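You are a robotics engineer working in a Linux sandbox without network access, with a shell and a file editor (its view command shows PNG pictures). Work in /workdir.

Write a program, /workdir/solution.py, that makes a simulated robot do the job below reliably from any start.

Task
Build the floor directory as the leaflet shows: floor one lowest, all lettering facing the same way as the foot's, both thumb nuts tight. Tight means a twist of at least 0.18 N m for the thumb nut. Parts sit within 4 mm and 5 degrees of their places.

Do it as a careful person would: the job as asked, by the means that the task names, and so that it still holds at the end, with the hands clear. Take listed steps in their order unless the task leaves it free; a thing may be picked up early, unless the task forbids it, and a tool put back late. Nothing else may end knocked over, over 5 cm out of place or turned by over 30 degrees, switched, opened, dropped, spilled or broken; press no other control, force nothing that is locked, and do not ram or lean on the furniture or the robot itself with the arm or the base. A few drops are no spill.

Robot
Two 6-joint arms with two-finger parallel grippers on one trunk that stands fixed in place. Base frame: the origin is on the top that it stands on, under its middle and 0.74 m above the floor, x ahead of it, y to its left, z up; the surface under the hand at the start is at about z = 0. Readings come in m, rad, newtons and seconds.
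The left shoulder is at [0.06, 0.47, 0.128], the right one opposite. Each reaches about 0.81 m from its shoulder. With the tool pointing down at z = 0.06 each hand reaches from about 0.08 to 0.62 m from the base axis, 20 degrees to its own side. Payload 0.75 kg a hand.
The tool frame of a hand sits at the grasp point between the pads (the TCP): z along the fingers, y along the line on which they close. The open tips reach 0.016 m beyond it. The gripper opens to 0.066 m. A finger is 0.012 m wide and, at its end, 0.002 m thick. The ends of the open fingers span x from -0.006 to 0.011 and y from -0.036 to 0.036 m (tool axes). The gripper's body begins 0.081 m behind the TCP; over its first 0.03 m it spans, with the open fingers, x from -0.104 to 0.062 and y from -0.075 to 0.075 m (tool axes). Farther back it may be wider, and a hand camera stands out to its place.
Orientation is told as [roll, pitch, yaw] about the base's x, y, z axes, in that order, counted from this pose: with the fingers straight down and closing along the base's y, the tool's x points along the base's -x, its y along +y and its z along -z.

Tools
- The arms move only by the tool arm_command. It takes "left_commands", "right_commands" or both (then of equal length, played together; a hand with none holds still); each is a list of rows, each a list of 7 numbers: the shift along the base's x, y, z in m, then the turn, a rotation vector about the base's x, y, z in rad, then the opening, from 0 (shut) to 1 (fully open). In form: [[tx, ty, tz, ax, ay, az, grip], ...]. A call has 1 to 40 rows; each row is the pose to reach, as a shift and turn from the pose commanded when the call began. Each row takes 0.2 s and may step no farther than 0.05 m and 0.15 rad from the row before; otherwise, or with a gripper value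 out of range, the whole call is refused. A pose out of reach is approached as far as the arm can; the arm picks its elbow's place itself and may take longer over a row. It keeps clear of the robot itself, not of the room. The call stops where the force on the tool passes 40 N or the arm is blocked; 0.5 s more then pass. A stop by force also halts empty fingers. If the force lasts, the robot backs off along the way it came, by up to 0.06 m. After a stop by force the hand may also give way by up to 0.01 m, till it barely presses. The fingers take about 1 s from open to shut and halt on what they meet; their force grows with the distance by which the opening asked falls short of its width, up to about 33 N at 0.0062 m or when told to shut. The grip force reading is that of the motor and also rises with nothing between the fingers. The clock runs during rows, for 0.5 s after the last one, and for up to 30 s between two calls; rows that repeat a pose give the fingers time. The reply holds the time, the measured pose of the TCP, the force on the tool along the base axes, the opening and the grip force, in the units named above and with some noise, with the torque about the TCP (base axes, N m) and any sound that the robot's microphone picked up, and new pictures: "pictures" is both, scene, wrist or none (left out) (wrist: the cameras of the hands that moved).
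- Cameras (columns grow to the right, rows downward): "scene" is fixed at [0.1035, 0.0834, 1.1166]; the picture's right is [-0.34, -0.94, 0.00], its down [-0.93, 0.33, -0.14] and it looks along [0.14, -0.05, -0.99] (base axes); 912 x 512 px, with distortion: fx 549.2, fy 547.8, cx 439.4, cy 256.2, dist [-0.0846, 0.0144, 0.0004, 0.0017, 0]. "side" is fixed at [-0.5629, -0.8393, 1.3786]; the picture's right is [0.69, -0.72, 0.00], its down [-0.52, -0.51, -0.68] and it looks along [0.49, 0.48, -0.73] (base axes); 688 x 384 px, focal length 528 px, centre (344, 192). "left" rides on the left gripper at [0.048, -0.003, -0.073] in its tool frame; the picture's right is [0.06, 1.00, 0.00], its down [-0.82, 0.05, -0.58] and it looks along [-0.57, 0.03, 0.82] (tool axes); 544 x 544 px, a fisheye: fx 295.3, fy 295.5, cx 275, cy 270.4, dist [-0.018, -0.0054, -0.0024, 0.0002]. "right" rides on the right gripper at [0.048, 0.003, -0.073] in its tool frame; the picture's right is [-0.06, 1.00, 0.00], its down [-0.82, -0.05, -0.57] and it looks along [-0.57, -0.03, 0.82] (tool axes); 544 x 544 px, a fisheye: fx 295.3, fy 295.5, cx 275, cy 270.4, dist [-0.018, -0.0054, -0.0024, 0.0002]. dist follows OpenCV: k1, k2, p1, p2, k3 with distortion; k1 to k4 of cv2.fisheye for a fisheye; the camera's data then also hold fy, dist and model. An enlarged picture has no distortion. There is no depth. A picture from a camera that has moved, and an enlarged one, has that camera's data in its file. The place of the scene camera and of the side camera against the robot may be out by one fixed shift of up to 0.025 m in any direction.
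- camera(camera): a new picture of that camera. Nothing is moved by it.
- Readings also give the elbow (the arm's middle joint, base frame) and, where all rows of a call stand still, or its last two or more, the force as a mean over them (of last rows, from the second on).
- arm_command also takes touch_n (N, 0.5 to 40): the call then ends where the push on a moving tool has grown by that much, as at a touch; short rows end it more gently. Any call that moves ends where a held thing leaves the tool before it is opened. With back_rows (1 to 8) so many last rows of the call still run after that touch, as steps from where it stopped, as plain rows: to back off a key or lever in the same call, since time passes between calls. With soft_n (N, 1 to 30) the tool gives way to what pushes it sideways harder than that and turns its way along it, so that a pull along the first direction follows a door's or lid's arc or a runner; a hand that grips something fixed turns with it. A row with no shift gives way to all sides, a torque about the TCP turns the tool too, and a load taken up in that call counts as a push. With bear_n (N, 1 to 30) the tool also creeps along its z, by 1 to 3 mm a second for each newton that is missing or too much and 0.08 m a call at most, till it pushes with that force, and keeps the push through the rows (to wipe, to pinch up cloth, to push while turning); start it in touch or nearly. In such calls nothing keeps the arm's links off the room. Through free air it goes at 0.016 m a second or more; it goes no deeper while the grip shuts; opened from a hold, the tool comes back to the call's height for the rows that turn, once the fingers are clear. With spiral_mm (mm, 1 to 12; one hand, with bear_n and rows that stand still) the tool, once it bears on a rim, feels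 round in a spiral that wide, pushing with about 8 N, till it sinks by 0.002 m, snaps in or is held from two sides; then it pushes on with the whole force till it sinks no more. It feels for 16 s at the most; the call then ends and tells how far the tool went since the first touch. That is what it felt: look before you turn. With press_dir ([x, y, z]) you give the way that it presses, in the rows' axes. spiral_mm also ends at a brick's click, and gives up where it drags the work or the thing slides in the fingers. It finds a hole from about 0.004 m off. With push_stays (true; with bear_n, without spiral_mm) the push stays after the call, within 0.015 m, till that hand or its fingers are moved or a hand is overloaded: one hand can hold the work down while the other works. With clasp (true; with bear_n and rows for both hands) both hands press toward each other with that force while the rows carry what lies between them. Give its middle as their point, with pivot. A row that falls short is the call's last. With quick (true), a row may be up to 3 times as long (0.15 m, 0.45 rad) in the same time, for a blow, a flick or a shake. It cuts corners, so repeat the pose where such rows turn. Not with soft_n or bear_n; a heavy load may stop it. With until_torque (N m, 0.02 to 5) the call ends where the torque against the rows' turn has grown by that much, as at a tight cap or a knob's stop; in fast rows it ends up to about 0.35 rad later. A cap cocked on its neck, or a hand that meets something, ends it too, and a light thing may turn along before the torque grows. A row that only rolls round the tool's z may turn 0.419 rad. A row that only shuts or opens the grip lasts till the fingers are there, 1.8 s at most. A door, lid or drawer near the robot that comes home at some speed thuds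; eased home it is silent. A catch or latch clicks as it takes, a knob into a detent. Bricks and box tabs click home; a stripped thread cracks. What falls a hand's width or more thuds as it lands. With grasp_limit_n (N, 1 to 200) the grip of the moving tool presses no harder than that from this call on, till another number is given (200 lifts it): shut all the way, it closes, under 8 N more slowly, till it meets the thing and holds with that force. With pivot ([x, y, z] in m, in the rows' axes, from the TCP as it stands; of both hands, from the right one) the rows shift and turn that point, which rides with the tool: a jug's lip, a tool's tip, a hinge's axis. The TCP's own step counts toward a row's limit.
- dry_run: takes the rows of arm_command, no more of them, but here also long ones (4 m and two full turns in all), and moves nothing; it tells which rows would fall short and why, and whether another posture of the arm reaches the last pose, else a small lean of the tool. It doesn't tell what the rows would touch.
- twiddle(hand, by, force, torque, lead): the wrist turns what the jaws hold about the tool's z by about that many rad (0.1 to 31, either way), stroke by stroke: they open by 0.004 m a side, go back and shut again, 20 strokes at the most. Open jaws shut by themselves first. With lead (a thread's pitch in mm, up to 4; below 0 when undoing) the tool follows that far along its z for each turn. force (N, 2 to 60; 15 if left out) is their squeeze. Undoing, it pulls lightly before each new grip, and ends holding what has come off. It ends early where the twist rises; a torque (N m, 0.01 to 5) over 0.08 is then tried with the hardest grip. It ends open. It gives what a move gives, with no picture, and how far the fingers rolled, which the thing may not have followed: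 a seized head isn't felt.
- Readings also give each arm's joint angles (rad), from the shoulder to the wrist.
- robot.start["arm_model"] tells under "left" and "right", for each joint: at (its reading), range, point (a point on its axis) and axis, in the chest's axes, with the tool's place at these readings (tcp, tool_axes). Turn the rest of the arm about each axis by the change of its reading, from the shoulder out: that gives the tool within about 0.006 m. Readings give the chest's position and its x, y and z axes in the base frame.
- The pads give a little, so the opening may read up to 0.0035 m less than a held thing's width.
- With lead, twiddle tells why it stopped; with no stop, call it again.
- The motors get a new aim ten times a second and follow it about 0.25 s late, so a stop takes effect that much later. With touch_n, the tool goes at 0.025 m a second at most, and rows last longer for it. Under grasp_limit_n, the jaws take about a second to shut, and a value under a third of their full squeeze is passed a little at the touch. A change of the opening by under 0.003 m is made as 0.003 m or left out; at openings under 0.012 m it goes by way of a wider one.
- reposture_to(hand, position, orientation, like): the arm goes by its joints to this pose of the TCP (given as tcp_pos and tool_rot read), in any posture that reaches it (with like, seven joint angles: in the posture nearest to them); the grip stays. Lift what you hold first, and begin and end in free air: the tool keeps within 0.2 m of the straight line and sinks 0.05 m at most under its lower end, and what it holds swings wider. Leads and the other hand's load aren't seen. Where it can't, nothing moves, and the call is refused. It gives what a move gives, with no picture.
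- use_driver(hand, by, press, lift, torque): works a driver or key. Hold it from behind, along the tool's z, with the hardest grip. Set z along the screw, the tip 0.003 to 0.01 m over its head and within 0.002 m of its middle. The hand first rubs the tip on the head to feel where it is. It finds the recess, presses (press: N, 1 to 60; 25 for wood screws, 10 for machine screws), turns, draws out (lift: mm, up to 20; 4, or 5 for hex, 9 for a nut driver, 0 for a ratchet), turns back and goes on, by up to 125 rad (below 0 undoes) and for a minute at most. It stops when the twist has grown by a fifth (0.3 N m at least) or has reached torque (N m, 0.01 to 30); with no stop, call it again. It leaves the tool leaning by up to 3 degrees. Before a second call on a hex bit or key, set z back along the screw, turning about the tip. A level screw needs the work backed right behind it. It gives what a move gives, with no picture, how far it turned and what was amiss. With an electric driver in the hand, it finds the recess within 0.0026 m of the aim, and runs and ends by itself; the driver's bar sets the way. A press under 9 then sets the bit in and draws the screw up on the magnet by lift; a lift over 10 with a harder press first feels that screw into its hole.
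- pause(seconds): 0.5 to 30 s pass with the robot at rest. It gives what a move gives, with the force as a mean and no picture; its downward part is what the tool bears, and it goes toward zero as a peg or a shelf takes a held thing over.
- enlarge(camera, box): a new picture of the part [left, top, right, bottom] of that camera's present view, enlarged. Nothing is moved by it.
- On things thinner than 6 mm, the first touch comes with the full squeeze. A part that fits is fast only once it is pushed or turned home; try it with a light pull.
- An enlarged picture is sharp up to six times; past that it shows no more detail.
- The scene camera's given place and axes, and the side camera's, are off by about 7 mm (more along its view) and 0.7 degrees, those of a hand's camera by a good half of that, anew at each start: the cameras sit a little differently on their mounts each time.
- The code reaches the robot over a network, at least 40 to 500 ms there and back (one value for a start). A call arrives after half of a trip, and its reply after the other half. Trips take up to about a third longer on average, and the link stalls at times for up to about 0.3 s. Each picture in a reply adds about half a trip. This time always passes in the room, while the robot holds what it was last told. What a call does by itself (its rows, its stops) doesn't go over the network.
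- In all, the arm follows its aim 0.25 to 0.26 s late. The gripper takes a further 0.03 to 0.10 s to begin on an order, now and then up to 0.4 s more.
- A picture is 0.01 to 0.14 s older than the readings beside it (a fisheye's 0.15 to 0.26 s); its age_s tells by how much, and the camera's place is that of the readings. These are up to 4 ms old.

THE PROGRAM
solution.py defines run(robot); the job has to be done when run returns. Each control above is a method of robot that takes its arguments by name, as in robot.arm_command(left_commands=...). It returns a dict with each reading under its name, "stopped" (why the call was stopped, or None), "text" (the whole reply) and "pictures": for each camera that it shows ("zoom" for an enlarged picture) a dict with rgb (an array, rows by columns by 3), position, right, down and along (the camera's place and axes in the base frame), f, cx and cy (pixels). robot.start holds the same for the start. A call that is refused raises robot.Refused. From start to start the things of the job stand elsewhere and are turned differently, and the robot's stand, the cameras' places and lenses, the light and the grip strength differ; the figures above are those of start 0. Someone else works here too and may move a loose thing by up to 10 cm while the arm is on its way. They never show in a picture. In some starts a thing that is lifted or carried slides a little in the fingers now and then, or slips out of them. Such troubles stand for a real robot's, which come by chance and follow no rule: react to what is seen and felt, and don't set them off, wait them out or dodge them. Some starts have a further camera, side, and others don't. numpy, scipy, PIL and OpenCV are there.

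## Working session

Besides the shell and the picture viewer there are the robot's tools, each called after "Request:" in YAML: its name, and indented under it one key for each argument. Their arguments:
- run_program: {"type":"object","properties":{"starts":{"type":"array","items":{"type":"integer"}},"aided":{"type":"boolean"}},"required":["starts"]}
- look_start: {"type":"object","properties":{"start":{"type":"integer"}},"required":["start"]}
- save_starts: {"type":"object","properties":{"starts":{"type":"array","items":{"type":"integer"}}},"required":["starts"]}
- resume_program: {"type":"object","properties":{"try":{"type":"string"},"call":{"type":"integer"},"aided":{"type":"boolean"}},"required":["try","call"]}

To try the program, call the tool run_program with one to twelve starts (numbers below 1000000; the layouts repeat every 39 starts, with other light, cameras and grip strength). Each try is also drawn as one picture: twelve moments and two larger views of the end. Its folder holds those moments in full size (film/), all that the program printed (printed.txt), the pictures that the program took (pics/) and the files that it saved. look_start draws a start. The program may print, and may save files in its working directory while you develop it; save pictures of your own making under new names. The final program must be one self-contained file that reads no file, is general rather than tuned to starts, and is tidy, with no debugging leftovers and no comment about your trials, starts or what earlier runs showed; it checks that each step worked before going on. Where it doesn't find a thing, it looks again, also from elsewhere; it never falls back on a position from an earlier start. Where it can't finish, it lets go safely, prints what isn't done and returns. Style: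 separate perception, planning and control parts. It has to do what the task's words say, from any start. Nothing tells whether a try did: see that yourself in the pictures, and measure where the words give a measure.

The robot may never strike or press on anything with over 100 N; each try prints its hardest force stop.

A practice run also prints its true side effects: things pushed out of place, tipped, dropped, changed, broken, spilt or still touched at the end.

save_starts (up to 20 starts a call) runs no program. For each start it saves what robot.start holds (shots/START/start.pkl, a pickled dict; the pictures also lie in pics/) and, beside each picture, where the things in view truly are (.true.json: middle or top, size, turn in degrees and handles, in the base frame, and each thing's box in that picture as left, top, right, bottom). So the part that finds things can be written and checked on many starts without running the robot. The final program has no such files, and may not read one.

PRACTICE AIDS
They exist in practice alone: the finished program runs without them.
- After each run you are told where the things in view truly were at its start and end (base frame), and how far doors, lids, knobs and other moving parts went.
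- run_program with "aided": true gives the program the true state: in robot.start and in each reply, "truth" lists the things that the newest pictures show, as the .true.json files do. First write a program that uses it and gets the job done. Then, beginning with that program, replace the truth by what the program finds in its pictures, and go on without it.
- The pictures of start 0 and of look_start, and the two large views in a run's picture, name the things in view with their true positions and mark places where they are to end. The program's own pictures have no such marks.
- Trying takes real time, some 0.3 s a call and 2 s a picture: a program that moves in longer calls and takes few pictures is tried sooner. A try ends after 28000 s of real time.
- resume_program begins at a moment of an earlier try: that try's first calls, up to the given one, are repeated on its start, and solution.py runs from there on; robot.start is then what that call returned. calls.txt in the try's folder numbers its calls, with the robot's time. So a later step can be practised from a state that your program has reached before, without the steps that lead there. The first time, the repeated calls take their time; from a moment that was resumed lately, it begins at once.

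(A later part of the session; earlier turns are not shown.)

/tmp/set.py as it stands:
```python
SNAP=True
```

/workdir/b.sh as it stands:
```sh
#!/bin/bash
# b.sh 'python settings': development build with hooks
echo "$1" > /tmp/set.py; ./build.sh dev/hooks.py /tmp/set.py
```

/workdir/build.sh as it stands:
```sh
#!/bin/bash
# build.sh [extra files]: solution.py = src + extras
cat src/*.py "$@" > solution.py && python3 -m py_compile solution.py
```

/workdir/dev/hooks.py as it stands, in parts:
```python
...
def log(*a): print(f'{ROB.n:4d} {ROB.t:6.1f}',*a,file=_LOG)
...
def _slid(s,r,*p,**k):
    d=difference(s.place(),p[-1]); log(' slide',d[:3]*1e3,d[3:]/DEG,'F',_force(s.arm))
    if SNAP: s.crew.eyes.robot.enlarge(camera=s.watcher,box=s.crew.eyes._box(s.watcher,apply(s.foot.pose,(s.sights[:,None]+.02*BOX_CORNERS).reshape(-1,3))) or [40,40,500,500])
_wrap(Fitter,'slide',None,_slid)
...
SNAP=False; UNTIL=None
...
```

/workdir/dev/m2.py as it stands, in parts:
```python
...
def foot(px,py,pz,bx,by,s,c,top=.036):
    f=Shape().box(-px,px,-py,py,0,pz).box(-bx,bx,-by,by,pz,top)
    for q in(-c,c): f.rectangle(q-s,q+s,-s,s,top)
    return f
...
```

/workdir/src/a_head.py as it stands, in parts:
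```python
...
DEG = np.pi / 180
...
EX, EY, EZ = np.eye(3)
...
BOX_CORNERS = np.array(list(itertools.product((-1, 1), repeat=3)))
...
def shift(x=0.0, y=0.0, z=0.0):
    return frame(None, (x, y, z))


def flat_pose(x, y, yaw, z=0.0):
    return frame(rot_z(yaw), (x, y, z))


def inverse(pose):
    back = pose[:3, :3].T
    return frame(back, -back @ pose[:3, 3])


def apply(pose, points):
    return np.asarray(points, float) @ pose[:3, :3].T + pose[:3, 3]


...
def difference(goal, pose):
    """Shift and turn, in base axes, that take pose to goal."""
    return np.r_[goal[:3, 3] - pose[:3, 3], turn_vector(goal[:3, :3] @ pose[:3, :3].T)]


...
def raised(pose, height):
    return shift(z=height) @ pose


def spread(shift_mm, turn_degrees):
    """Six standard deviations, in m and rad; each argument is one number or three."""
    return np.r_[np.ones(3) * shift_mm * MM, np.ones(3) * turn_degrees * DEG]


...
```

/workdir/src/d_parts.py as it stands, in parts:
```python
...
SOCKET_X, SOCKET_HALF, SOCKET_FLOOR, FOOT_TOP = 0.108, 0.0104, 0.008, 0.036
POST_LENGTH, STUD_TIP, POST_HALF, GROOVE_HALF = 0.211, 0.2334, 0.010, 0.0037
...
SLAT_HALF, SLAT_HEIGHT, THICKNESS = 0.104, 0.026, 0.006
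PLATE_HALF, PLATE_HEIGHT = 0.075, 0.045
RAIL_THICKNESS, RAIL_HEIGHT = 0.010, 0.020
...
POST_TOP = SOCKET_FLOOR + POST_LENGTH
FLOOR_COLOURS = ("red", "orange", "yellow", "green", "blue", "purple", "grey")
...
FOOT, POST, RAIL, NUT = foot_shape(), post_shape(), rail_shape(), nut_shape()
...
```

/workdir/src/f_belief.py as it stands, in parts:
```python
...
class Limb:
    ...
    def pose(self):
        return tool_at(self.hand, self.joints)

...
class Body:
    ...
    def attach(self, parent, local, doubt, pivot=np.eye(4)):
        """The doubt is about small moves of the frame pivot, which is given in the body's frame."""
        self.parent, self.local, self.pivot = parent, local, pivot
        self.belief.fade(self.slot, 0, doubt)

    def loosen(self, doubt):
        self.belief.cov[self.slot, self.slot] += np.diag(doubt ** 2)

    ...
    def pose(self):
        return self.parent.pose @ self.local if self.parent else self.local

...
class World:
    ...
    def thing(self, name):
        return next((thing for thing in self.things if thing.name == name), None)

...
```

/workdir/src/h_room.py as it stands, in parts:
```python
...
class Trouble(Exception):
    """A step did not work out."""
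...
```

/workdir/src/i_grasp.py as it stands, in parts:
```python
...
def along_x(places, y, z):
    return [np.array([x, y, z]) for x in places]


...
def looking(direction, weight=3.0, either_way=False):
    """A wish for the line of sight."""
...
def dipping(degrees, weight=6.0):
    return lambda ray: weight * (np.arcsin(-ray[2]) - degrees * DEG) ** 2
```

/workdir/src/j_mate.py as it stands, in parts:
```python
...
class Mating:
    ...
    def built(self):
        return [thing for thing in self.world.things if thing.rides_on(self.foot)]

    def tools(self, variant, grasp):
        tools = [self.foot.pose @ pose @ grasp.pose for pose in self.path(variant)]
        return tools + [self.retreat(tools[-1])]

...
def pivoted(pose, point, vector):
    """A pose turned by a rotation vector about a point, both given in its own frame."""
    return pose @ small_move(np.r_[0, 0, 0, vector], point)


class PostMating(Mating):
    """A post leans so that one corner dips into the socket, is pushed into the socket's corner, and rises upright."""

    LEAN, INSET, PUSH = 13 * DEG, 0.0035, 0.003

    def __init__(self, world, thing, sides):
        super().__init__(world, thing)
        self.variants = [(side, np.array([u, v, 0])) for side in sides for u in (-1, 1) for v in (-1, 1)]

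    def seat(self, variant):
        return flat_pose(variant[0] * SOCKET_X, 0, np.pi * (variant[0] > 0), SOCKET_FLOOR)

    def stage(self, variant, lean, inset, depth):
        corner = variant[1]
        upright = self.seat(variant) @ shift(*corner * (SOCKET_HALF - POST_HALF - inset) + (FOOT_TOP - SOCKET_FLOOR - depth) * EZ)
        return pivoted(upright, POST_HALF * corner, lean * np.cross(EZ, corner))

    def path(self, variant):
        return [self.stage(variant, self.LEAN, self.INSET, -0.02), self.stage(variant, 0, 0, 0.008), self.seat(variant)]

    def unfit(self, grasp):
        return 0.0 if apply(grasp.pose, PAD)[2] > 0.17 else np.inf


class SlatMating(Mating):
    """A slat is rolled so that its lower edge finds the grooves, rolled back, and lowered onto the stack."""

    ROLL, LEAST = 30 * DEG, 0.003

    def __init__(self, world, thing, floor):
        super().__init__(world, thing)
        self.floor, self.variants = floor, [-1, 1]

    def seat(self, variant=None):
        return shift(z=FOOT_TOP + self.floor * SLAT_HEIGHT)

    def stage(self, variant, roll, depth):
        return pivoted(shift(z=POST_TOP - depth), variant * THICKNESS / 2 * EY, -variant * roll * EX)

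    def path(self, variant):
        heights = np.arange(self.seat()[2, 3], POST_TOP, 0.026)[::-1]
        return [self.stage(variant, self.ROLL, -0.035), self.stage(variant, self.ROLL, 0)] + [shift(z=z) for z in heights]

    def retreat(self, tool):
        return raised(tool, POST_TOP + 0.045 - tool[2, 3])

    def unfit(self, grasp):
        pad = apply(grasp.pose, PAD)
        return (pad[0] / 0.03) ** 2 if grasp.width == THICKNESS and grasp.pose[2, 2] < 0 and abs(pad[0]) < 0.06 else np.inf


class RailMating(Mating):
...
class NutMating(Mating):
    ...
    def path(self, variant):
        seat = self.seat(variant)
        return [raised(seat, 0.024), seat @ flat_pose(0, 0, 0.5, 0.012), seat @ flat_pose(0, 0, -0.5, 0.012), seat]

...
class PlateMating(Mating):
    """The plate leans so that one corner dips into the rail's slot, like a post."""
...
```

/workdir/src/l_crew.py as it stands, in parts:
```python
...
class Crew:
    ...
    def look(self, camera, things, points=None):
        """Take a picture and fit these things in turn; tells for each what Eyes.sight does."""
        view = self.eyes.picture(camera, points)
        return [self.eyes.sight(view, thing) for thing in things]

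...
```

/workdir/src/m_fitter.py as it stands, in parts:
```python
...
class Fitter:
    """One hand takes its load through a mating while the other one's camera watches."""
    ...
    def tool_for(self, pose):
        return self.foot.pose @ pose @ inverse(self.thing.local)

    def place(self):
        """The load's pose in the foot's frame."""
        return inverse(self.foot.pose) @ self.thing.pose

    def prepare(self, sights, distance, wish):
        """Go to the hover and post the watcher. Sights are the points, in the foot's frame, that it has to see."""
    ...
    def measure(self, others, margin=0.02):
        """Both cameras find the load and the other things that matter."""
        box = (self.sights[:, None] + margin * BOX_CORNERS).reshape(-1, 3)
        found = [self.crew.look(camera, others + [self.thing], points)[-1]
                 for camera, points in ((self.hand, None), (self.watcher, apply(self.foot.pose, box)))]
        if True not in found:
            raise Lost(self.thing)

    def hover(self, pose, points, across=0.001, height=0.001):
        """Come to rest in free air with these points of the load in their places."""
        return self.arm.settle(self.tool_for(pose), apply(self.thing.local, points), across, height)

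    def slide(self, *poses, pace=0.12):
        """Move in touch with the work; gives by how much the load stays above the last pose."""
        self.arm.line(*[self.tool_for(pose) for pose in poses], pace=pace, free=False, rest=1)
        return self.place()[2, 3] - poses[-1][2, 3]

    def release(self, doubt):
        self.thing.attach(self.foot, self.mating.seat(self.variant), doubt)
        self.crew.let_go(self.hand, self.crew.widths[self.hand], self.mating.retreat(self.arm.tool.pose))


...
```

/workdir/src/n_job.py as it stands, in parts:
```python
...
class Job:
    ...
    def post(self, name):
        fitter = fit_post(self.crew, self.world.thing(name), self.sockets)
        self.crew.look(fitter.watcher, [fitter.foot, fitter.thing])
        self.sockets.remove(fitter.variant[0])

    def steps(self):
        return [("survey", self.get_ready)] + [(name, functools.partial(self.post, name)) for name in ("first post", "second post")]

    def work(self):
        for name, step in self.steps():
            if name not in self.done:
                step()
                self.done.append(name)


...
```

View /workdir/v/a.png

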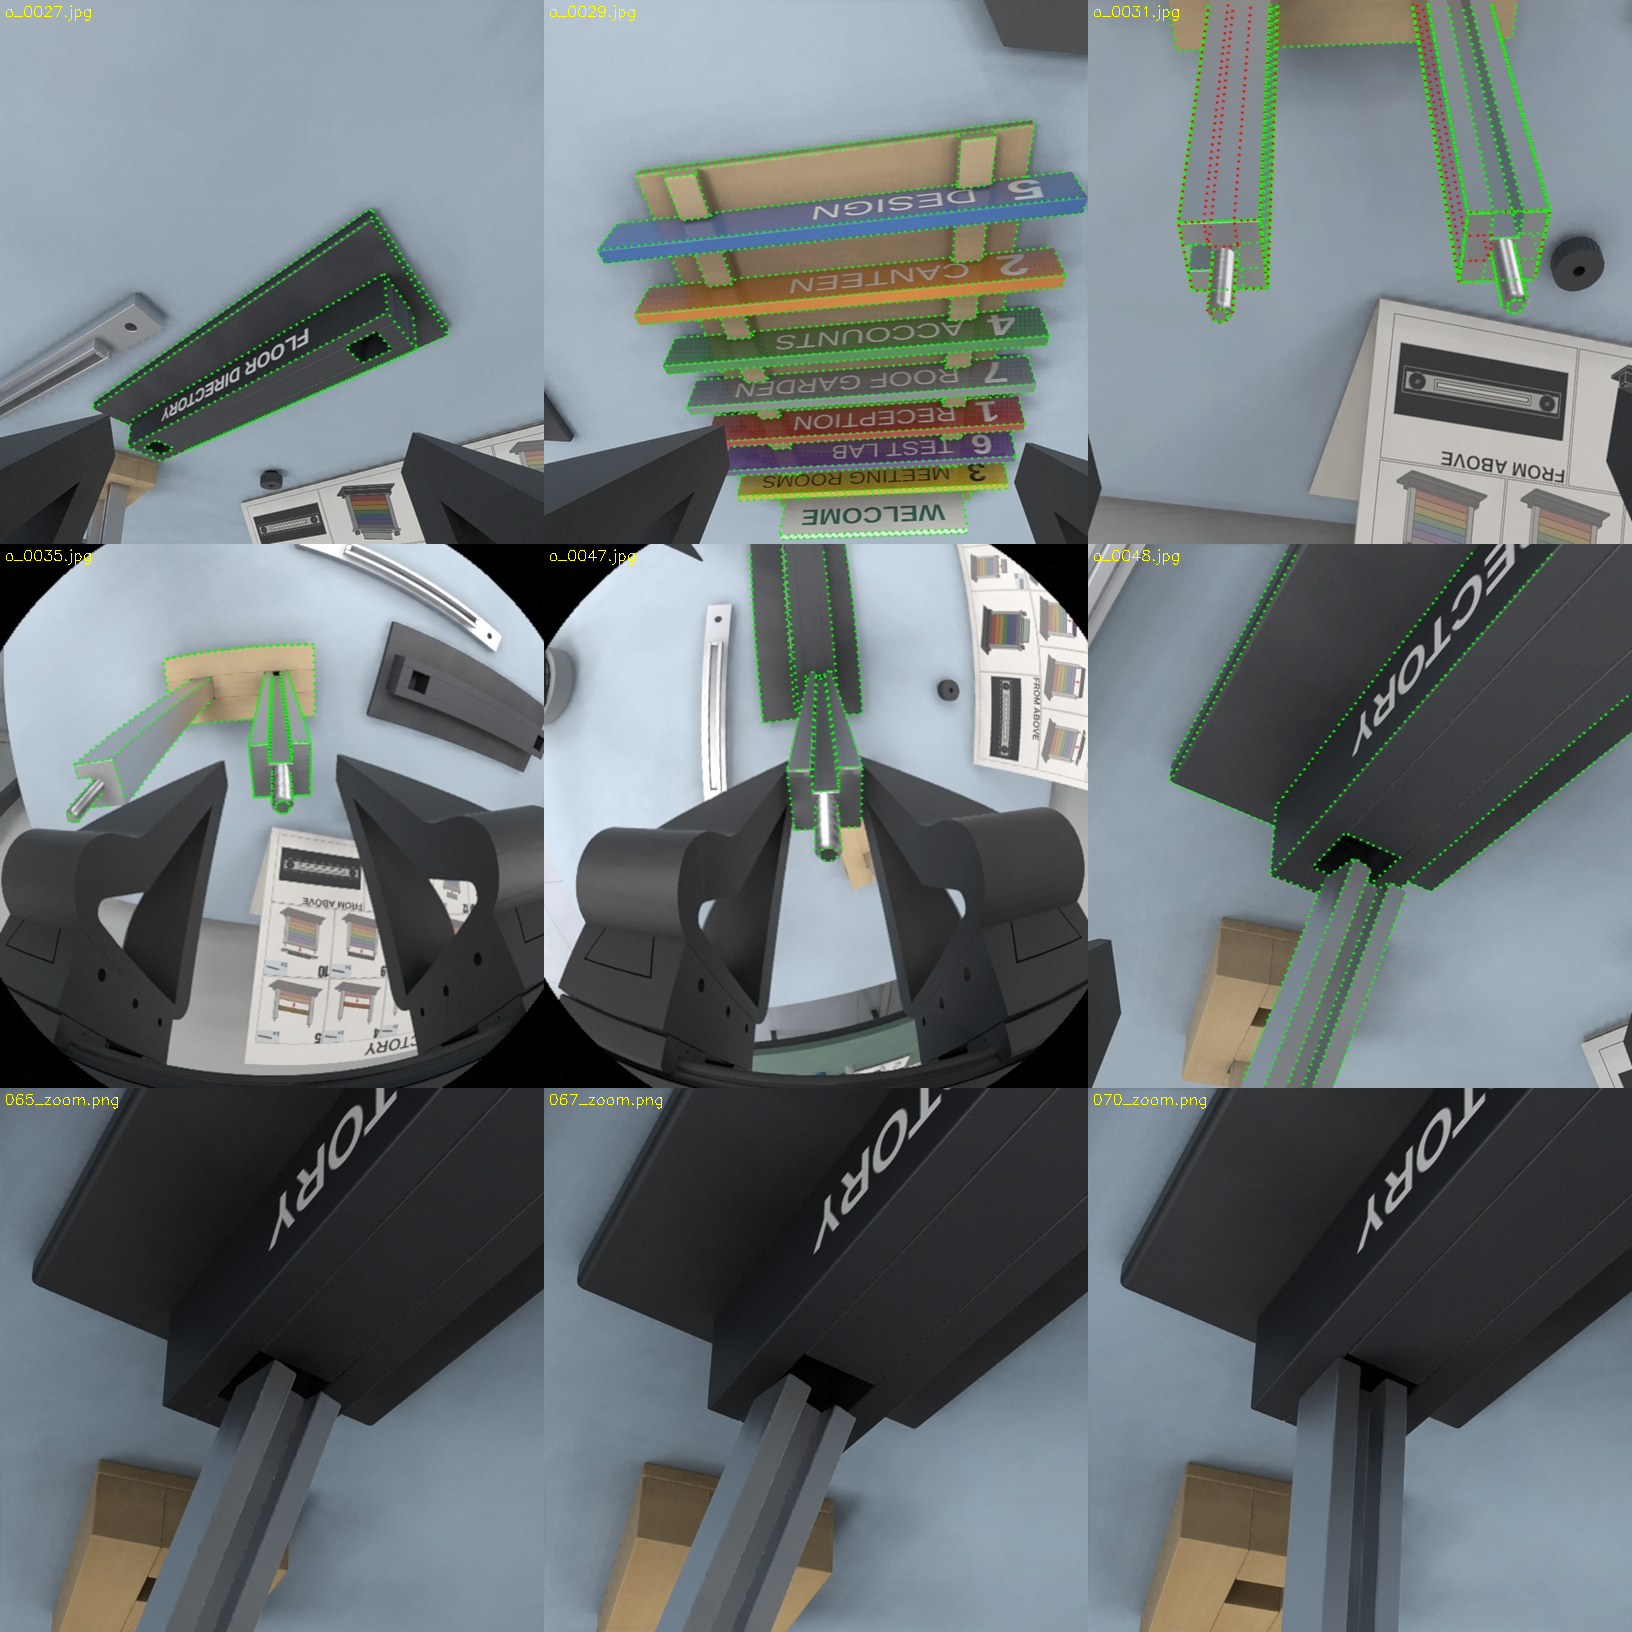

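```bash
cd /workdir && cat > exp/p1.py <<'E'
def fit_post(crew, post, sides):
    mating = PostMating(crew.world, post, sides)
    fitter = Fitter(crew, mating)
    stage, seat = functools.partial(mating.stage, fitter.variant), mating.seat(fitter.variant)
    mouth = apply(seat, (BOX_CORNERS * (0.0125, 0.0125, 0.005)) + (0, 0, FOOT_TOP - SOCKET_FLOOR + 0.006))
    corner, lean = [POST_HALF * fitter.variant[1]], mating.LEAN
    fitter.prepare(mouth, 0.2, dipping(35))
    fitter.measure([mating.foot], 0.04)
    fitter.hover(stage(lean, mating.INSET, -0.005), corner, 0.002, 0.002)
    fitter.measure([mating.foot], 0.03)
    def peek():
        w=crew.world; saved=pickle.loads(pickle.dumps([w.belief.cov]+[getattr(m,'local',getattr(m,'offset',None)) for m in w.belief.members]))
        post.loosen(spread(1,1.5)); mating.foot.loosen(spread((1,1,0),(0,0,.3))); l0=post.local.copy(); f0=mating.foot.pose.copy(); fitter.measure([mating.foot],0.03)
        log('   PEEK corner',(apply(inverse(seat)@fitter.place(),corner[0])-corner[0]-(0,0,.028))*1e3,'inhand',difference(post.local,l0)[3:]/DEG,'foot',difference(mating.foot.pose,f0)[:2]*1e3,corner[0])
        w.belief.cov=saved[0]
        for m,v in zip(w.belief.members,saved[1:]): setattr(m,'local' if hasattr(m,'local') else 'offset',v)
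    fitter.slide(stage(lean, mating.INSET, 0.005)); peek()
    fitter.slide(stage(lean, -0.007, 0.0065)); peek()
    fitter.slide(stage(.6*lean, -0.008, 0.0065)); peek()
    fitter.slide(stage(.3*lean, -0.009, 0.009)); peek()
    held_up=fitter.slide(stage(0, -0.009, 0.014)); peek()
    if held_up > 0.007:
        raise Trouble("the post did not go into its socket")
    fitter.slide(stage(0, -0.001, 0.02), seat); peek()
    fitter.release(spread((0.4, 0.4, 0.3), (0.3, 0.3, 1)))
    return fitter
E
./b.sh "$(cat exp/p1.py)"
```

```text
(no output)
```

Request:
resume_program:
  try: "runs/010_start0"
  call: 41

```text
start 0: the program ran to its end; ended at 208 s after 70 calls; force stops 0; side effects: none; picture: runs/011_start0/film.png
truly, at the start (base frame, m): grooved post middle [0.367, -0.211, 0.123], turned -166.0 degrees; grooved post middle [0.384, -0.279, 0.123], turned -76.0 degrees; top rail middle [0.224, -0.096, 0.01], turned -97.0 degrees; floor slat middle [0.334, 0.388, 0.019], turned -80.0 degrees; floor slat middle [0.246, 0.373, 0.019], turned -80.0 degrees; floor slat middle [0.394, 0.398, 0.019], turned -80.0 degrees; floor slat middle [0.275, 0.378, 0.019], turned -80.0 degrees; floor slat middle [0.216, 0.368, 0.019], turned -80.0 degrees; floor slat middle [0.364, 0.393, 0.019], turned -80.0 degrees; floor slat middle [0.305, 0.383, 0.019], turned -80.0 degrees; welcome plate middle [0.423, 0.403, 0.029], turned -80.0 degrees; thumb nut middle [0.5, -0.082, 0.009], turned -103.0 degrees; thumb nut middle [0.08, -0.247, 0.009], turned 61.0 degrees; post holder middle [0.376, -0.245, 0.015], turned -76.0 degrees; slat holder middle [0.32, 0.385, 0.007], turned -80.0 degrees; sign foot middle [0.33, 0.03, 0.018], turned -90.0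 degrees
truly, at the end (base frame, m): grooved post middle [0.33, -0.078, 0.125], turned 90.0 degrees; grooved post middle [0.33, 0.138, 0.125], turned -90.0 degrees; top rail middle [0.224, -0.096, 0.01], turned -97.0 degrees; floor slat middle [0.334, 0.388, 0.019], turned -80.0 degrees; floor slat middle [0.246, 0.373, 0.019], turned -80.0 degrees; floor slat middle [0.394, 0.398, 0.019], turned -80.0 degrees; floor slat middle [0.275, 0.378, 0.019], turned -80.0 degrees; floor slat middle [0.216, 0.368, 0.019], turned -80.0 degrees; floor slat middle [0.364, 0.393, 0.019], turned -80.0 degrees; floor slat middle [0.305, 0.383, 0.019], turned -80.0 degrees; welcome plate middle [0.423, 0.403, 0.029], turned -80.0 degrees; thumb nut middle [0.5, -0.082, 0.009], turned -103.0 degrees; thumb nut middle [0.08, -0.247, 0.009], turned 61.0 degrees; slat holder middle [0.32, 0.385, 0.007], turned -80.0 degrees; sign foot middle [0.33, 0.03, 0.018], turned -90.0 degrees; leaflet middle [0.652, 0.025, 0.133], turned -92.0 degrees
first post 69 133; second post 111 207;
```

```bash
cd /workdir && ls runs | tail -3; grep -v '  fit ' runs/011*/log.txt | grep -v measured | cut -c1-170
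```

```text
010_start2
010_start5
011_start0
  41   88.5 RESUMED /workdir/runs/010_start0/ck_0041_88.0.pkl 88.5
  41   88.5 STEP first post
  41   88.5 BROUGHT ('right', (1, array([-1,  1,  0])))
  41   88.5 CHECKPOINT brought real 55
  42   94.5  travel right [ 292.6 -127.   256.2] err [1.  0.3 0.6]
  43   98.2  travel left [273.5  34.9 160.7] err [0.7 0.1 0.9]
  46  102.1  hover True [ 0.7  1.8 -0.5] F [ 5.9 10.   4.7]
  49  105.8  slide [-0.8 -0.8  1.1] [-0.1  0.1 -0.4] F [5.8 8.3 3. ]
  51  105.8    PEEK corner [ 4.2 -2.4 -3.4] inhand [ 0.  -0.   0.1] foot [ 0.  -0.2] [-0.  0.  0.]
  52  109.6  slide [0.4 4.5 2. ] [ 0.3  0.1 -0.5] F [8.7 9.4 2.8]
  54  109.6    PEEK corner [-0.9 -0.7 -2.2] inhand [-1.2  2.   0.3] foot [ 0.  -0.1] [-0.  0.  0.]
  55  114.3  slide [0.2 4.7 1.6] [ 0.7  0.1 -0. ] F [-3.6 -8.9 -6.3]
  57  114.3    PEEK corner [-0.4 -0.6 -3.7] inhand [-1.2  2.2  0.3] foot [ 0.  -0.1] [-0.  0.  0.]
  58  118.7  slide [-0.3  4.8  1.3] [0.8 0.3 0. ] F [-4.  -8.  -6.4]
  60  118.7    PEEK corner [-0.8 -0.9 -7. ] inhand [-1.4  2.3  0.2] foot [ 0.1 -0. ] [-0.  0.  0.]
  61  123.3  slide [-0.1  4.8  1.5] [0.6 0.2 0. ] F [ -6.7 -11.6  -6.3]
  63  123.3    PEEK corner [ -0.8  -0.6 -13.1] inhand [-1.5  2.3  0.2] foot [0.1 0.1] [-0.  0.  0.]
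  64  127.4  slide [0.1 0.4 1.4] [ 0.1 -0.1 -0. ] F [ 6.6  9.1 17. ]
  66  127.4    PEEK corner [ -0.4  -0.3 -26.6] inhand [ 0.2 -0.3  0. ] foot [0.3 0.1] [-0.  0.  0.]
  69  133.1 CHECKPOINT after first post real 124
  69  133.1 STEP second post
  69  133.1 CLOSE_ON right second post pad[  0.   0. 196.] z[-0.71, 0.0, -0.71] x[0.7, 0.0, -0.7]
  71  142.4  travel right [ 402.3 -328.3  254.3] err [0.6 0.4 1.3]
  77  151.4  held pad[ -0.6   0.  196.1] z[-0.71, 0.0, -0.71] x[0.7, 0.0, -0.7] gap 19.5
  79  153.8 BROUGHT ('right', (-1, array([ 1, -1,  0])))
  79  153.8 CHECKPOINT brought real 144
  80  159.6  travel left [343.5 557.4 320.4] err [-3.5  2.6 -0.4]
  81  163.5  travel right [291.3  91.6 252.9] err [ 2.6 -3.1  2.5]
  82  168.9  travel left [390.4 225.4 100.7] err [-0.1 -1.3  2.3]
  88  177.6  hover False [ 2.4 -0.8 -3.6] F [-1.  -1.  -5.2]
  91  180.9  slide [-2.8  3.9  2.2] [ 0.4  0.5 -0.1] F [1.4 0.7 5. ]
  93  180.9    PEEK corner [-6.6  6.5 -3.1] inhand [-0.3 -0.  -0.3] foot [-0.2 -1.1] [ 0. -0.  0.]
  94  184.7  slide [-0.   5.6  1.5] [ 0.7  0.2 -0.1] F [ 7.8 12.  -0.5]
  96  184.7    PEEK corner [-1.6  0.8 -2.8] inhand [ 0.4 -2.7 -0.8] foot [-0.2 -1.1] [ 0. -0.  0.]
  97  189.6  slide [1.3 4.8 1.5] [ 0.6 -0.1  0. ] F [ -5.6 -10.8  -5.2]
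  99  189.6    PEEK corner [-1.2  0.5 -3.6] inhand [ 0.8 -2.9 -1.1] foot [-0.2 -1.4] [ 0. -0.  0.]
 100  194.1  slide [-0.1  5.5  1. ] [0.7 0.2 0.2] F [ -7.3 -13.3  -4.1]
 102  194.1    PEEK corner [-1.1  0.4 -6.7] inhand [ 1.  -2.9 -1. ] foot [-0.2 -1.2] [ 0. -0.  0.]
 103  198.6  slide [-0.6  5.1  3.4] [0.9 0.5 0.5] F [ -8.1 -16.4  -4.6]
 105  198.6    PEEK corner [ -1.    0.  -10.4] inhand [ 1.4 -2.9 -0.6] foot [ 0.  -0.9] [ 0. -0.  0.]
 106  202.7  slide [-3.7 -0.2  1.1] [-0.1  0.7 -0.3] F [5.3 7.9 9.2]
 108  202.7    PEEK corner [ -1.7   0.3 -26.4] inhand [ 0.5  0.5 -0. ] foot [ 0.  -0.9] [ 0. -0.  0.]
 111  207.4 CHECKPOINT after second post real 226
 111  207.4 END real 226
```

```bash
cd /workdir && python3 - <<'E'
p='/workdir/src/j_mate.py'; s=open(p).read()
s=s.replace('''    def tools(self, variant, grasp):
        tools = [self.foot.pose @ pose @ grasp.pose for pose in self.path(variant)]''','''    def posts(self):
        return sorted((thing for thing in self.built() if thing.shape is POST), key=lambda post: post.local[0, 3])

    def anchor(self, variant):
        """The foot's frame, shifted and turned to fit the tops of the posts, which have some play."""
        tops = [apply(post.local, POST_LENGTH * EZ) for post in self.posts()]
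        (x, y, z), (dx, dy, _) = (tops[0] + tops[1]) / 2, tops[1] - tops[0]
        return self.foot.pose @ flat_pose(x, y, np.arctan2(dy, dx), z - POST_TOP)

    def tools(self, variant, grasp):
        anchor = self.anchor(variant)
        tools = [anchor @ pose @ grasp.pose for pose in self.path(variant)]''')
s=s.replace('''    LEAN, INSET, PUSH = 13 * DEG, 0.0035, 0.003
''','''    LEAN, INSET = 13 * DEG, 0.0035
''')
s=s.replace('''    def seat(self, variant):
        return flat_pose(variant[0] * SOCKET_X, 0, np.pi''','''    def anchor(self, variant):
        return self.foot.pose

    def seat(self, variant):
        return flat_pose(variant[0] * SOCKET_X, 0, np.pi''')
s=s.replace("ROLL, LEAST = 30 * DEG, 0.003","ROLL, INSET, LEAST = 33 * DEG, 0.0033, 0.003")
s=s.replace('''    def stage(self, variant, roll, depth):
        return pivoted(shift(z=POST_TOP - depth), variant * THICKNESS / 2 * EY, -variant * roll * EX)
''','''    def stage(self, side, roll, inset, depth):
        upright = shift(0, side * (GROOVE_HALF - THICKNESS / 2 - inset), POST_TOP - depth)
        return pivoted(upright, side * THICKNESS / 2 * EY, -side * roll * EX)
''')
s=s.replace("[self.stage(variant, self.ROLL, -0.035), self.stage(variant, self.ROLL, 0)]","[self.stage(variant, self.ROLL, self.INSET, depth) for depth in (-0.04, 0)]")
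s=s.replace('''    def seat(self, variant):
        return flat_pose(variant[0] * SOCKET_X, 0, variant[1]''','''    def post(self, variant):
        return self.posts()[variant[0] > 0]

    def anchor(self, variant):
        top = apply(self.post(variant).local, (POST_LENGTH + 0.02) * EZ)
        return self.foot.pose @ shift(*top - (variant[0] * SOCKET_X, 0, POST_TOP + 0.02))

    def seat(self, variant):
        return flat_pose(variant[0] * SOCKET_X, 0, variant[1]''')
s=s.replace('''    def seat(self, variant=None):
        return shift(z=POST_TOP + RAIL_THICKNESS)
''','''    def anchor(self, variant):
        rail = self.world.thing("rail").local
        return self.foot.pose @ flat_pose(*rail[:2, 3], np.arctan(rail[1, 0] / rail[0, 0]), rail[2, 3] - POST_TOP)

    def seat(self, variant=None):
        return shift(z=POST_TOP + RAIL_THICKNESS)
''')
s=s.replace("return [raised(seat, 0.024), seat @","return [raised(seat, 0.028), seat @")
open(p,'w').write(s)

p='/workdir/src/m_fitter.py'; s=open(p).read()
s=s.replace("return self.foot.pose @ pose @ inverse(self.thing.local)","return self.mating.anchor(self.variant) @ pose @ inverse(self.thing.local)")
s=s.replace("return inverse(self.foot.pose) @ self.thing.pose","return inverse(self.mating.anchor(self.variant)) @ self.thing.pose")
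s=s.replace('''        self.thing.attach(self.foot, self.mating.seat(self.variant), doubt)
''','''        self.thing.attach(self.foot, inverse(self.foot.pose) @ self.mating.anchor(self.variant) @ self.mating.seat(self.variant), doubt)
''')
s=s[:s.index('def fit_post')]+'''def spots(centres, half):
    return (np.array(centres, float)[:, None] + BOX_CORNERS * half).reshape(-1, 3)


def fit_post(crew, post, sides):
    mating = PostMating(crew.world, post, sides)
    fitter = Fitter(crew, mating)
    stage, seat = functools.partial(mating.stage, fitter.variant), mating.seat(fitter.variant)
    corner, lean = [POST_HALF * fitter.variant[1]], mating.LEAN
    fitter.prepare(spots([(seat[0, 3], 0, FOOT_TOP + 0.006)], (0.0125, 0.0125, 0.005)), 0.2, dipping(35))
    fitter.measure([mating.foot], 0.04)
    fitter.hover(stage(lean, mating.INSET, -0.005), corner, 0.002, 0.002)
    fitter.measure([mating.foot], 0.03)
    fitter.slide(stage(lean, mating.INSET, 0.005))
    fitter.slide(stage(lean, -0.007, 0.0065))
    if fitter.slide(stage(0.6 * lean, -0.009, 0.0065), stage(0.3 * lean, -0.01, 0.009), stage(0, -0.01, 0.015)) > 0.009:
        fitter.slide(stage(0, 0, -0.02), pace=0.3)
        raise Trouble("the post did not go into its socket")
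    fitter.slide(stage(0, -0.002, 0.021), raised(seat, -0.001))
    fitter.release(spread((0.4, 0.4, 0.3), (0.3, 0.3, 1)))
    return fitter


def fit_slat(crew, slat, floor):
    mating = SlatMating(crew.world, slat, floor)
    fitter = Fitter(crew, mating)
    stage, roll, posts = functools.partial(mating.stage, fitter.variant), mating.ROLL, mating.posts()
    ends = along_x((-SLAT_HALF, SLAT_HALF), 0, 0)
    fitter.prepare(spots(along_x((-0.095, 0.095), 0, POST_TOP + 0.02), (0.002, 0.012, 0.015)), 0.22,
                   looking(mating.foot.pose[:3, 1] - 0.5 * EZ))
    for post in posts:
        post.loosen(spread((0.2, 0.2, 0), (0.15, 0.15, 0.3)))
    fitter.measure(posts)
    fitter.hover(stage(roll, mating.INSET, -0.026), ends, 0.001, 0.002)
    fitter.measure(posts)
    fitter.hover(stage(roll, mating.INSET, -0.024), ends, 0.0012, 0.002)
    fitter.slide(stage(roll, mating.INSET, 0.004))
    fitter.slide(stage(roll, -0.002, 0.005))
    fitter.slide(stage(0.6 * roll, -0.003, 0.006), stage(0.25 * roll, -0.003, 0.009), stage(0, -0.002, 0.014), shift(z=POST_TOP - 0.02))
    slat.loosen(spread(1.5, (3, 3, 1)))
    fitter.measure(posts)
    fitter.slide(raised(mating.seat(), -0.001), pace=0.3)
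    fitter.release(spread((0.8, 0.5, 0.5), (1, 0.2, 0.2)))
    return fitter


def fit_rail(crew, rail):
    mating = RailMating(crew.world, rail)
    fitter = Fitter(crew, mating)
    seat, posts, holes = mating.seat(fitter.variant), mating.posts(), along_x((-SOCKET_X, SOCKET_X), 0, 0)
    fitter.prepare(spots(along_x((-SOCKET_X, SOCKET_X), 0, POST_TOP + 0.015), (0.012, 0.012, 0.01)), 0.22,
                   looking(mating.foot.pose[:3, 1] - 0.4 * EZ))
    for post in posts:
        post.loosen(spread((0.2, 0.2, 0), (0.15, 0.15, 0.3)))
    fitter.measure(posts, 0.03)
    fitter.hover(raised(seat, 0.028), holes, 0.001, 0.002)
    fitter.measure(posts, 0.03)
    fitter.hover(raised(seat, 0.025), holes, 0.001, 0.002)
    fitter.slide(raised(seat, 0.012))
    rail.loosen(spread(1.5, (3, 3, 1)))
    fitter.measure(posts)
    fitter.slide(raised(seat, -0.001))
    fitter.release(spread((0.8, 0.8, 0.3), (0.5, 0.2, 0.3)))
    return fitter


def fit_nut(crew, nut, sides):
    mating = NutMating(crew.world, nut, sides)
    fitter = Fitter(crew, mating)
    seat, near = mating.seat(fitter.variant), [crew.world.thing("rail"), mating.post(fitter.variant)]
    tip = STUD_TIP - POST_LENGTH - RAIL_THICKNESS
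    fitter.prepare(spots([seat[:3, 3] + 0.018 * EZ], (0.006, 0.006, 0.012)), 0.15, dipping(15))
    fitter.measure(near, 0.03)
    fitter.hover(raised(seat, tip + 0.005), [np.zeros(3)], 0.001, 0.002)
    fitter.measure(near, 0.03)
    fitter.hover(raised(seat, tip + 0.002), [np.zeros(3)], 0.0007, 0.002)
    fitter.slide(raised(seat, tip - 0.004))
    return fitter


def fit_plate(crew, plate):
    mating = PlateMating(crew.world, plate)
    fitter = Fitter(crew, mating)
    stage, rail = functools.partial(mating.stage, fitter.variant), [crew.world.thing("rail")]
    ends = along_x((-PLATE_HALF, PLATE_HALF), 0, 0)
    fitter.prepare(spots(along_x((-0.07, 0.07), 0, POST_TOP + 0.03), (0.002, 0.006, 0.008)), 0.2,
                   looking(mating.foot.pose[:3, 1] - 0.7 * EZ))
    fitter.measure(rail, 0.04)
    fitter.hover(stage(1, 0.0035, -0.005), ends, 0.0015, 0.002)
    fitter.measure(rail, 0.04)
    fitter.slide(stage(1, 0.0035, 0.004))
    fitter.slide(stage(1, -0.002, 0.005))
    fitter.slide(stage(0.5, -0.002, 0.006), stage(0, -0.001, 0.009), raised(mating.seat(), -0.001))
    plate.loosen(spread(1.5, (3, 3, 1)))
    fitter.measure(rail, 0.04)
    fitter.release(spread((0.8, 0.8, 0.3), (4, 0.2, 0.3)))
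    return fitter


'''
open(p,'w').write(s)

p='/workdir/src/n_job.py'; s=open(p).read()
a=s.index('    def steps(self)'); b=s.index('    def work(self)')
s=s[:a]+'''    def slat(self, name):
        fitter = fit_slat(self.crew, self.world.thing(name), FLOOR_COLOURS.index(name))
        self.crew.look(fitter.watcher, [fitter.foot, fitter.thing])

    def rail(self, name):
        fitter = fit_rail(self.crew, self.world.thing(name))
        self.crew.look(fitter.watcher, [fitter.foot, fitter.thing])

    def nut(self, name):
        fitter = fit_nut(self.crew, self.world.thing(name), self.studs)
        self.studs.remove(fitter.variant[0])

    def plate(self, name):
        fitter = fit_plate(self.crew, self.world.thing(name))
        self.crew.look(fitter.watcher, [fitter.foot, fitter.thing])

    def steps(self):
        kinds = [(self.post, ("first post", "second post")), (self.slat, FLOOR_COLOURS), (self.rail, ("rail",)),
                 (self.nut, ("first nut", "second nut")), (self.plate, ("plate",))]
        return [("survey", self.get_ready)] + [(name, functools.partial(step, name)) for step, names in kinds for name in names]

'''+s[b:]
open(p,'w').write(s)
p='/workdir/dev/hooks.py'; s=open(p).read()
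s=s.replace("if SNAP: s.crew","if SNAP and s.thing.shape is not POST: s.crew")
open(p,'w').write(s)
E
./b.sh 'SNAP=True; UNTIL="orange"'; python3 dev/p1.py 2
```

```text
2 foot[ 0.33 -0.07] fir:r[0 t0 x+1]=0 sec:r[0 t-30 x+1]=0 red:l[-86 t42 x+1]>[9 t-12 x+1]5@[0.2  0.04 0.11]=2 blu:l[86 t-42 x-1]>[-17 t-12 x+1]4@[ 0.2  -0.03  0.11]=1 rai:r[0 t-20 x-1]=0 fir:r[-3 t0 x-1]=0 sec:l[2 t-9 x+0]=7 pla:l[-6 t42 x+1]=0 9
```

Request:
run_program:
  starts: [0,2]

```text
start 0: the program ran to its end; ended at 113 s after 51 calls; force stops 0; side effects: sign post1 is still touched; picture: runs/012_start0/film.png
truly, at the start (base frame, m): grooved post middle [0.367, -0.211, 0.123], turned -166.0 degrees; grooved post middle [0.384, -0.279, 0.123], turned -76.0 degrees; top rail middle [0.224, -0.096, 0.01], turned -97.0 degrees; floor slat middle [0.334, 0.388, 0.019], turned -80.0 degrees; floor slat middle [0.246, 0.373, 0.019], turned -80.0 degrees; floor slat middle [0.394, 0.398, 0.019], turned -80.0 degrees; floor slat middle [0.275, 0.378, 0.019], turned -80.0 degrees; floor slat middle [0.216, 0.368, 0.019], turned -80.0 degrees; floor slat middle [0.364, 0.393, 0.019], turned -80.0 degrees; floor slat middle [0.305, 0.383, 0.019], turned -80.0 degrees; welcome plate middle [0.423, 0.403, 0.029], turned -80.0 degrees; thumb nut middle [0.5, -0.082, 0.009], turned -103.0 degrees; thumb nut middle [0.08, -0.247, 0.009], turned 61.0 degrees; post holder middle [0.376, -0.245, 0.015], turned -76.0 degrees; slat holder middle [0.32, 0.385, 0.007], turned -80.0 degrees; sign foot middle [0.33, 0.03, 0.018], turned -90.0 degrees
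truly, at the end (base frame, m): grooved post middle [0.332, -0.078, 0.169], turned 90.0 degrees; grooved post middle [0.384, -0.279, 0.123], turned -76.0 degrees; top rail middle [0.224, -0.096, 0.01], turned -97.0 degrees; floor slat middle [0.334, 0.388, 0.019], turned -80.0 degrees; floor slat middle [0.246, 0.373, 0.019], turned -80.0 degrees; floor slat middle [0.394, 0.398, 0.019], turned -80.0 degrees; floor slat middle [0.275, 0.378, 0.019], turned -80.0 degrees; floor slat middle [0.216, 0.368, 0.019], turned -80.0 degrees; floor slat middle [0.364, 0.393, 0.019], turned -80.0 degrees; floor slat middle [0.305, 0.383, 0.019], turned -80.0 degrees; welcome plate middle [0.423, 0.403, 0.029], turned -80.0 degrees; thumb nut middle [0.5, -0.082, 0.009], turned -103.0 degrees; thumb nut middle [0.08, -0.247, 0.009], turned 61.0 degrees; sign foot middle [0.33, 0.03, 0.018], turned -90.0 degrees; post holder middle [0.376, -0.245, 0.015], turned -76.0 degrees; leaflet middle [0.652, 0.025, 0.133], turned -92.0 degrees
survey 31 72; FAILED Trouble('the post did not go into its socket')

start 2: the program ran to its end; ended at 312 s after 181 calls; force stops 0; side effects: none; picture: runs/012_start2/film.png
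truly, at the start (base frame, m): grooved post middle [0.243, -0.298, 0.123], turned 142.0 degrees; grooved post middle [0.2, -0.353, 0.123], turned -128.0 degrees; top rail middle [0.43, -0.309, 0.01], turned 82.0 degrees; floor slat middle [0.28, 0.247, 0.019], turned -88.0 degrees; floor slat middle [0.19, 0.244, 0.019], turned -88.0 degrees; floor slat middle [0.34, 0.249, 0.019], turned -88.0 degrees; floor slat middle [0.22, 0.245, 0.019], turned -88.0 degrees; floor slat middle [0.16, 0.243, 0.019], turned -88.0 degrees; floor slat middle [0.31, 0.248, 0.019], turned -88.0 degrees; floor slat middle [0.25, 0.246, 0.019], turned -88.0 degrees; welcome plate middle [0.37, 0.25, 0.029], turned -88.0 degrees; thumb nut middle [0.174, -0.094, 0.009], turned 55.0 degrees; thumb nut middle [0.16, -0.034, 0.009], turned -13.0 degrees; sign foot middle [0.33, -0.07, 0.018], turned -90.0 degrees; slat holder middle [0.265, 0.246, 0.007], turned -88.0 degrees; post holder middle [0.221, -0.326, 0.015], turned -128.0 degrees
truly, at the end (base frame, m): grooved post middle [0.33, -0.178, 0.125], turned 90.0 degrees; grooved post middle [0.33, 0.038, 0.125], turned -90.0 degrees; top rail middle [0.43, -0.309, 0.01], turned 82.0 degrees; floor slat middle [0.33, -0.069, 0.049], turned -90.0 degrees; floor slat middle [0.33, -0.071, 0.075], turned -90.0 degrees; floor slat middle [0.34, 0.249, 0.019], turned -88.0 degrees; floor slat middle [0.22, 0.245, 0.019], turned -88.0 degrees; floor slat middle [0.16, 0.242, 0.019], turned -88.0 degrees; floor slat middle [0.31, 0.248, 0.019], turned -88.0 degrees; floor slat middle [0.25, 0.246, 0.019], turned -88.0 degrees; welcome plate middle [0.37, 0.25, 0.029], turned -88.0 degrees; thumb nut middle [0.174, -0.094, 0.009],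 turned 55.0 degrees; thumb nut middle [0.16, -0.034, 0.009], turned -13.0 degrees; sign foot middle [0.33, -0.07, 0.018], turned -90.0 degrees; slat holder middle [0.265, 0.247, 0.007], turned -88.0 degrees; leaflet middle [0.641, -0.14, 0.133], turned -95.0 degrees
survey 31 65; first post 54 102; second post 81 152; red 127 227; orange 181 311;
```

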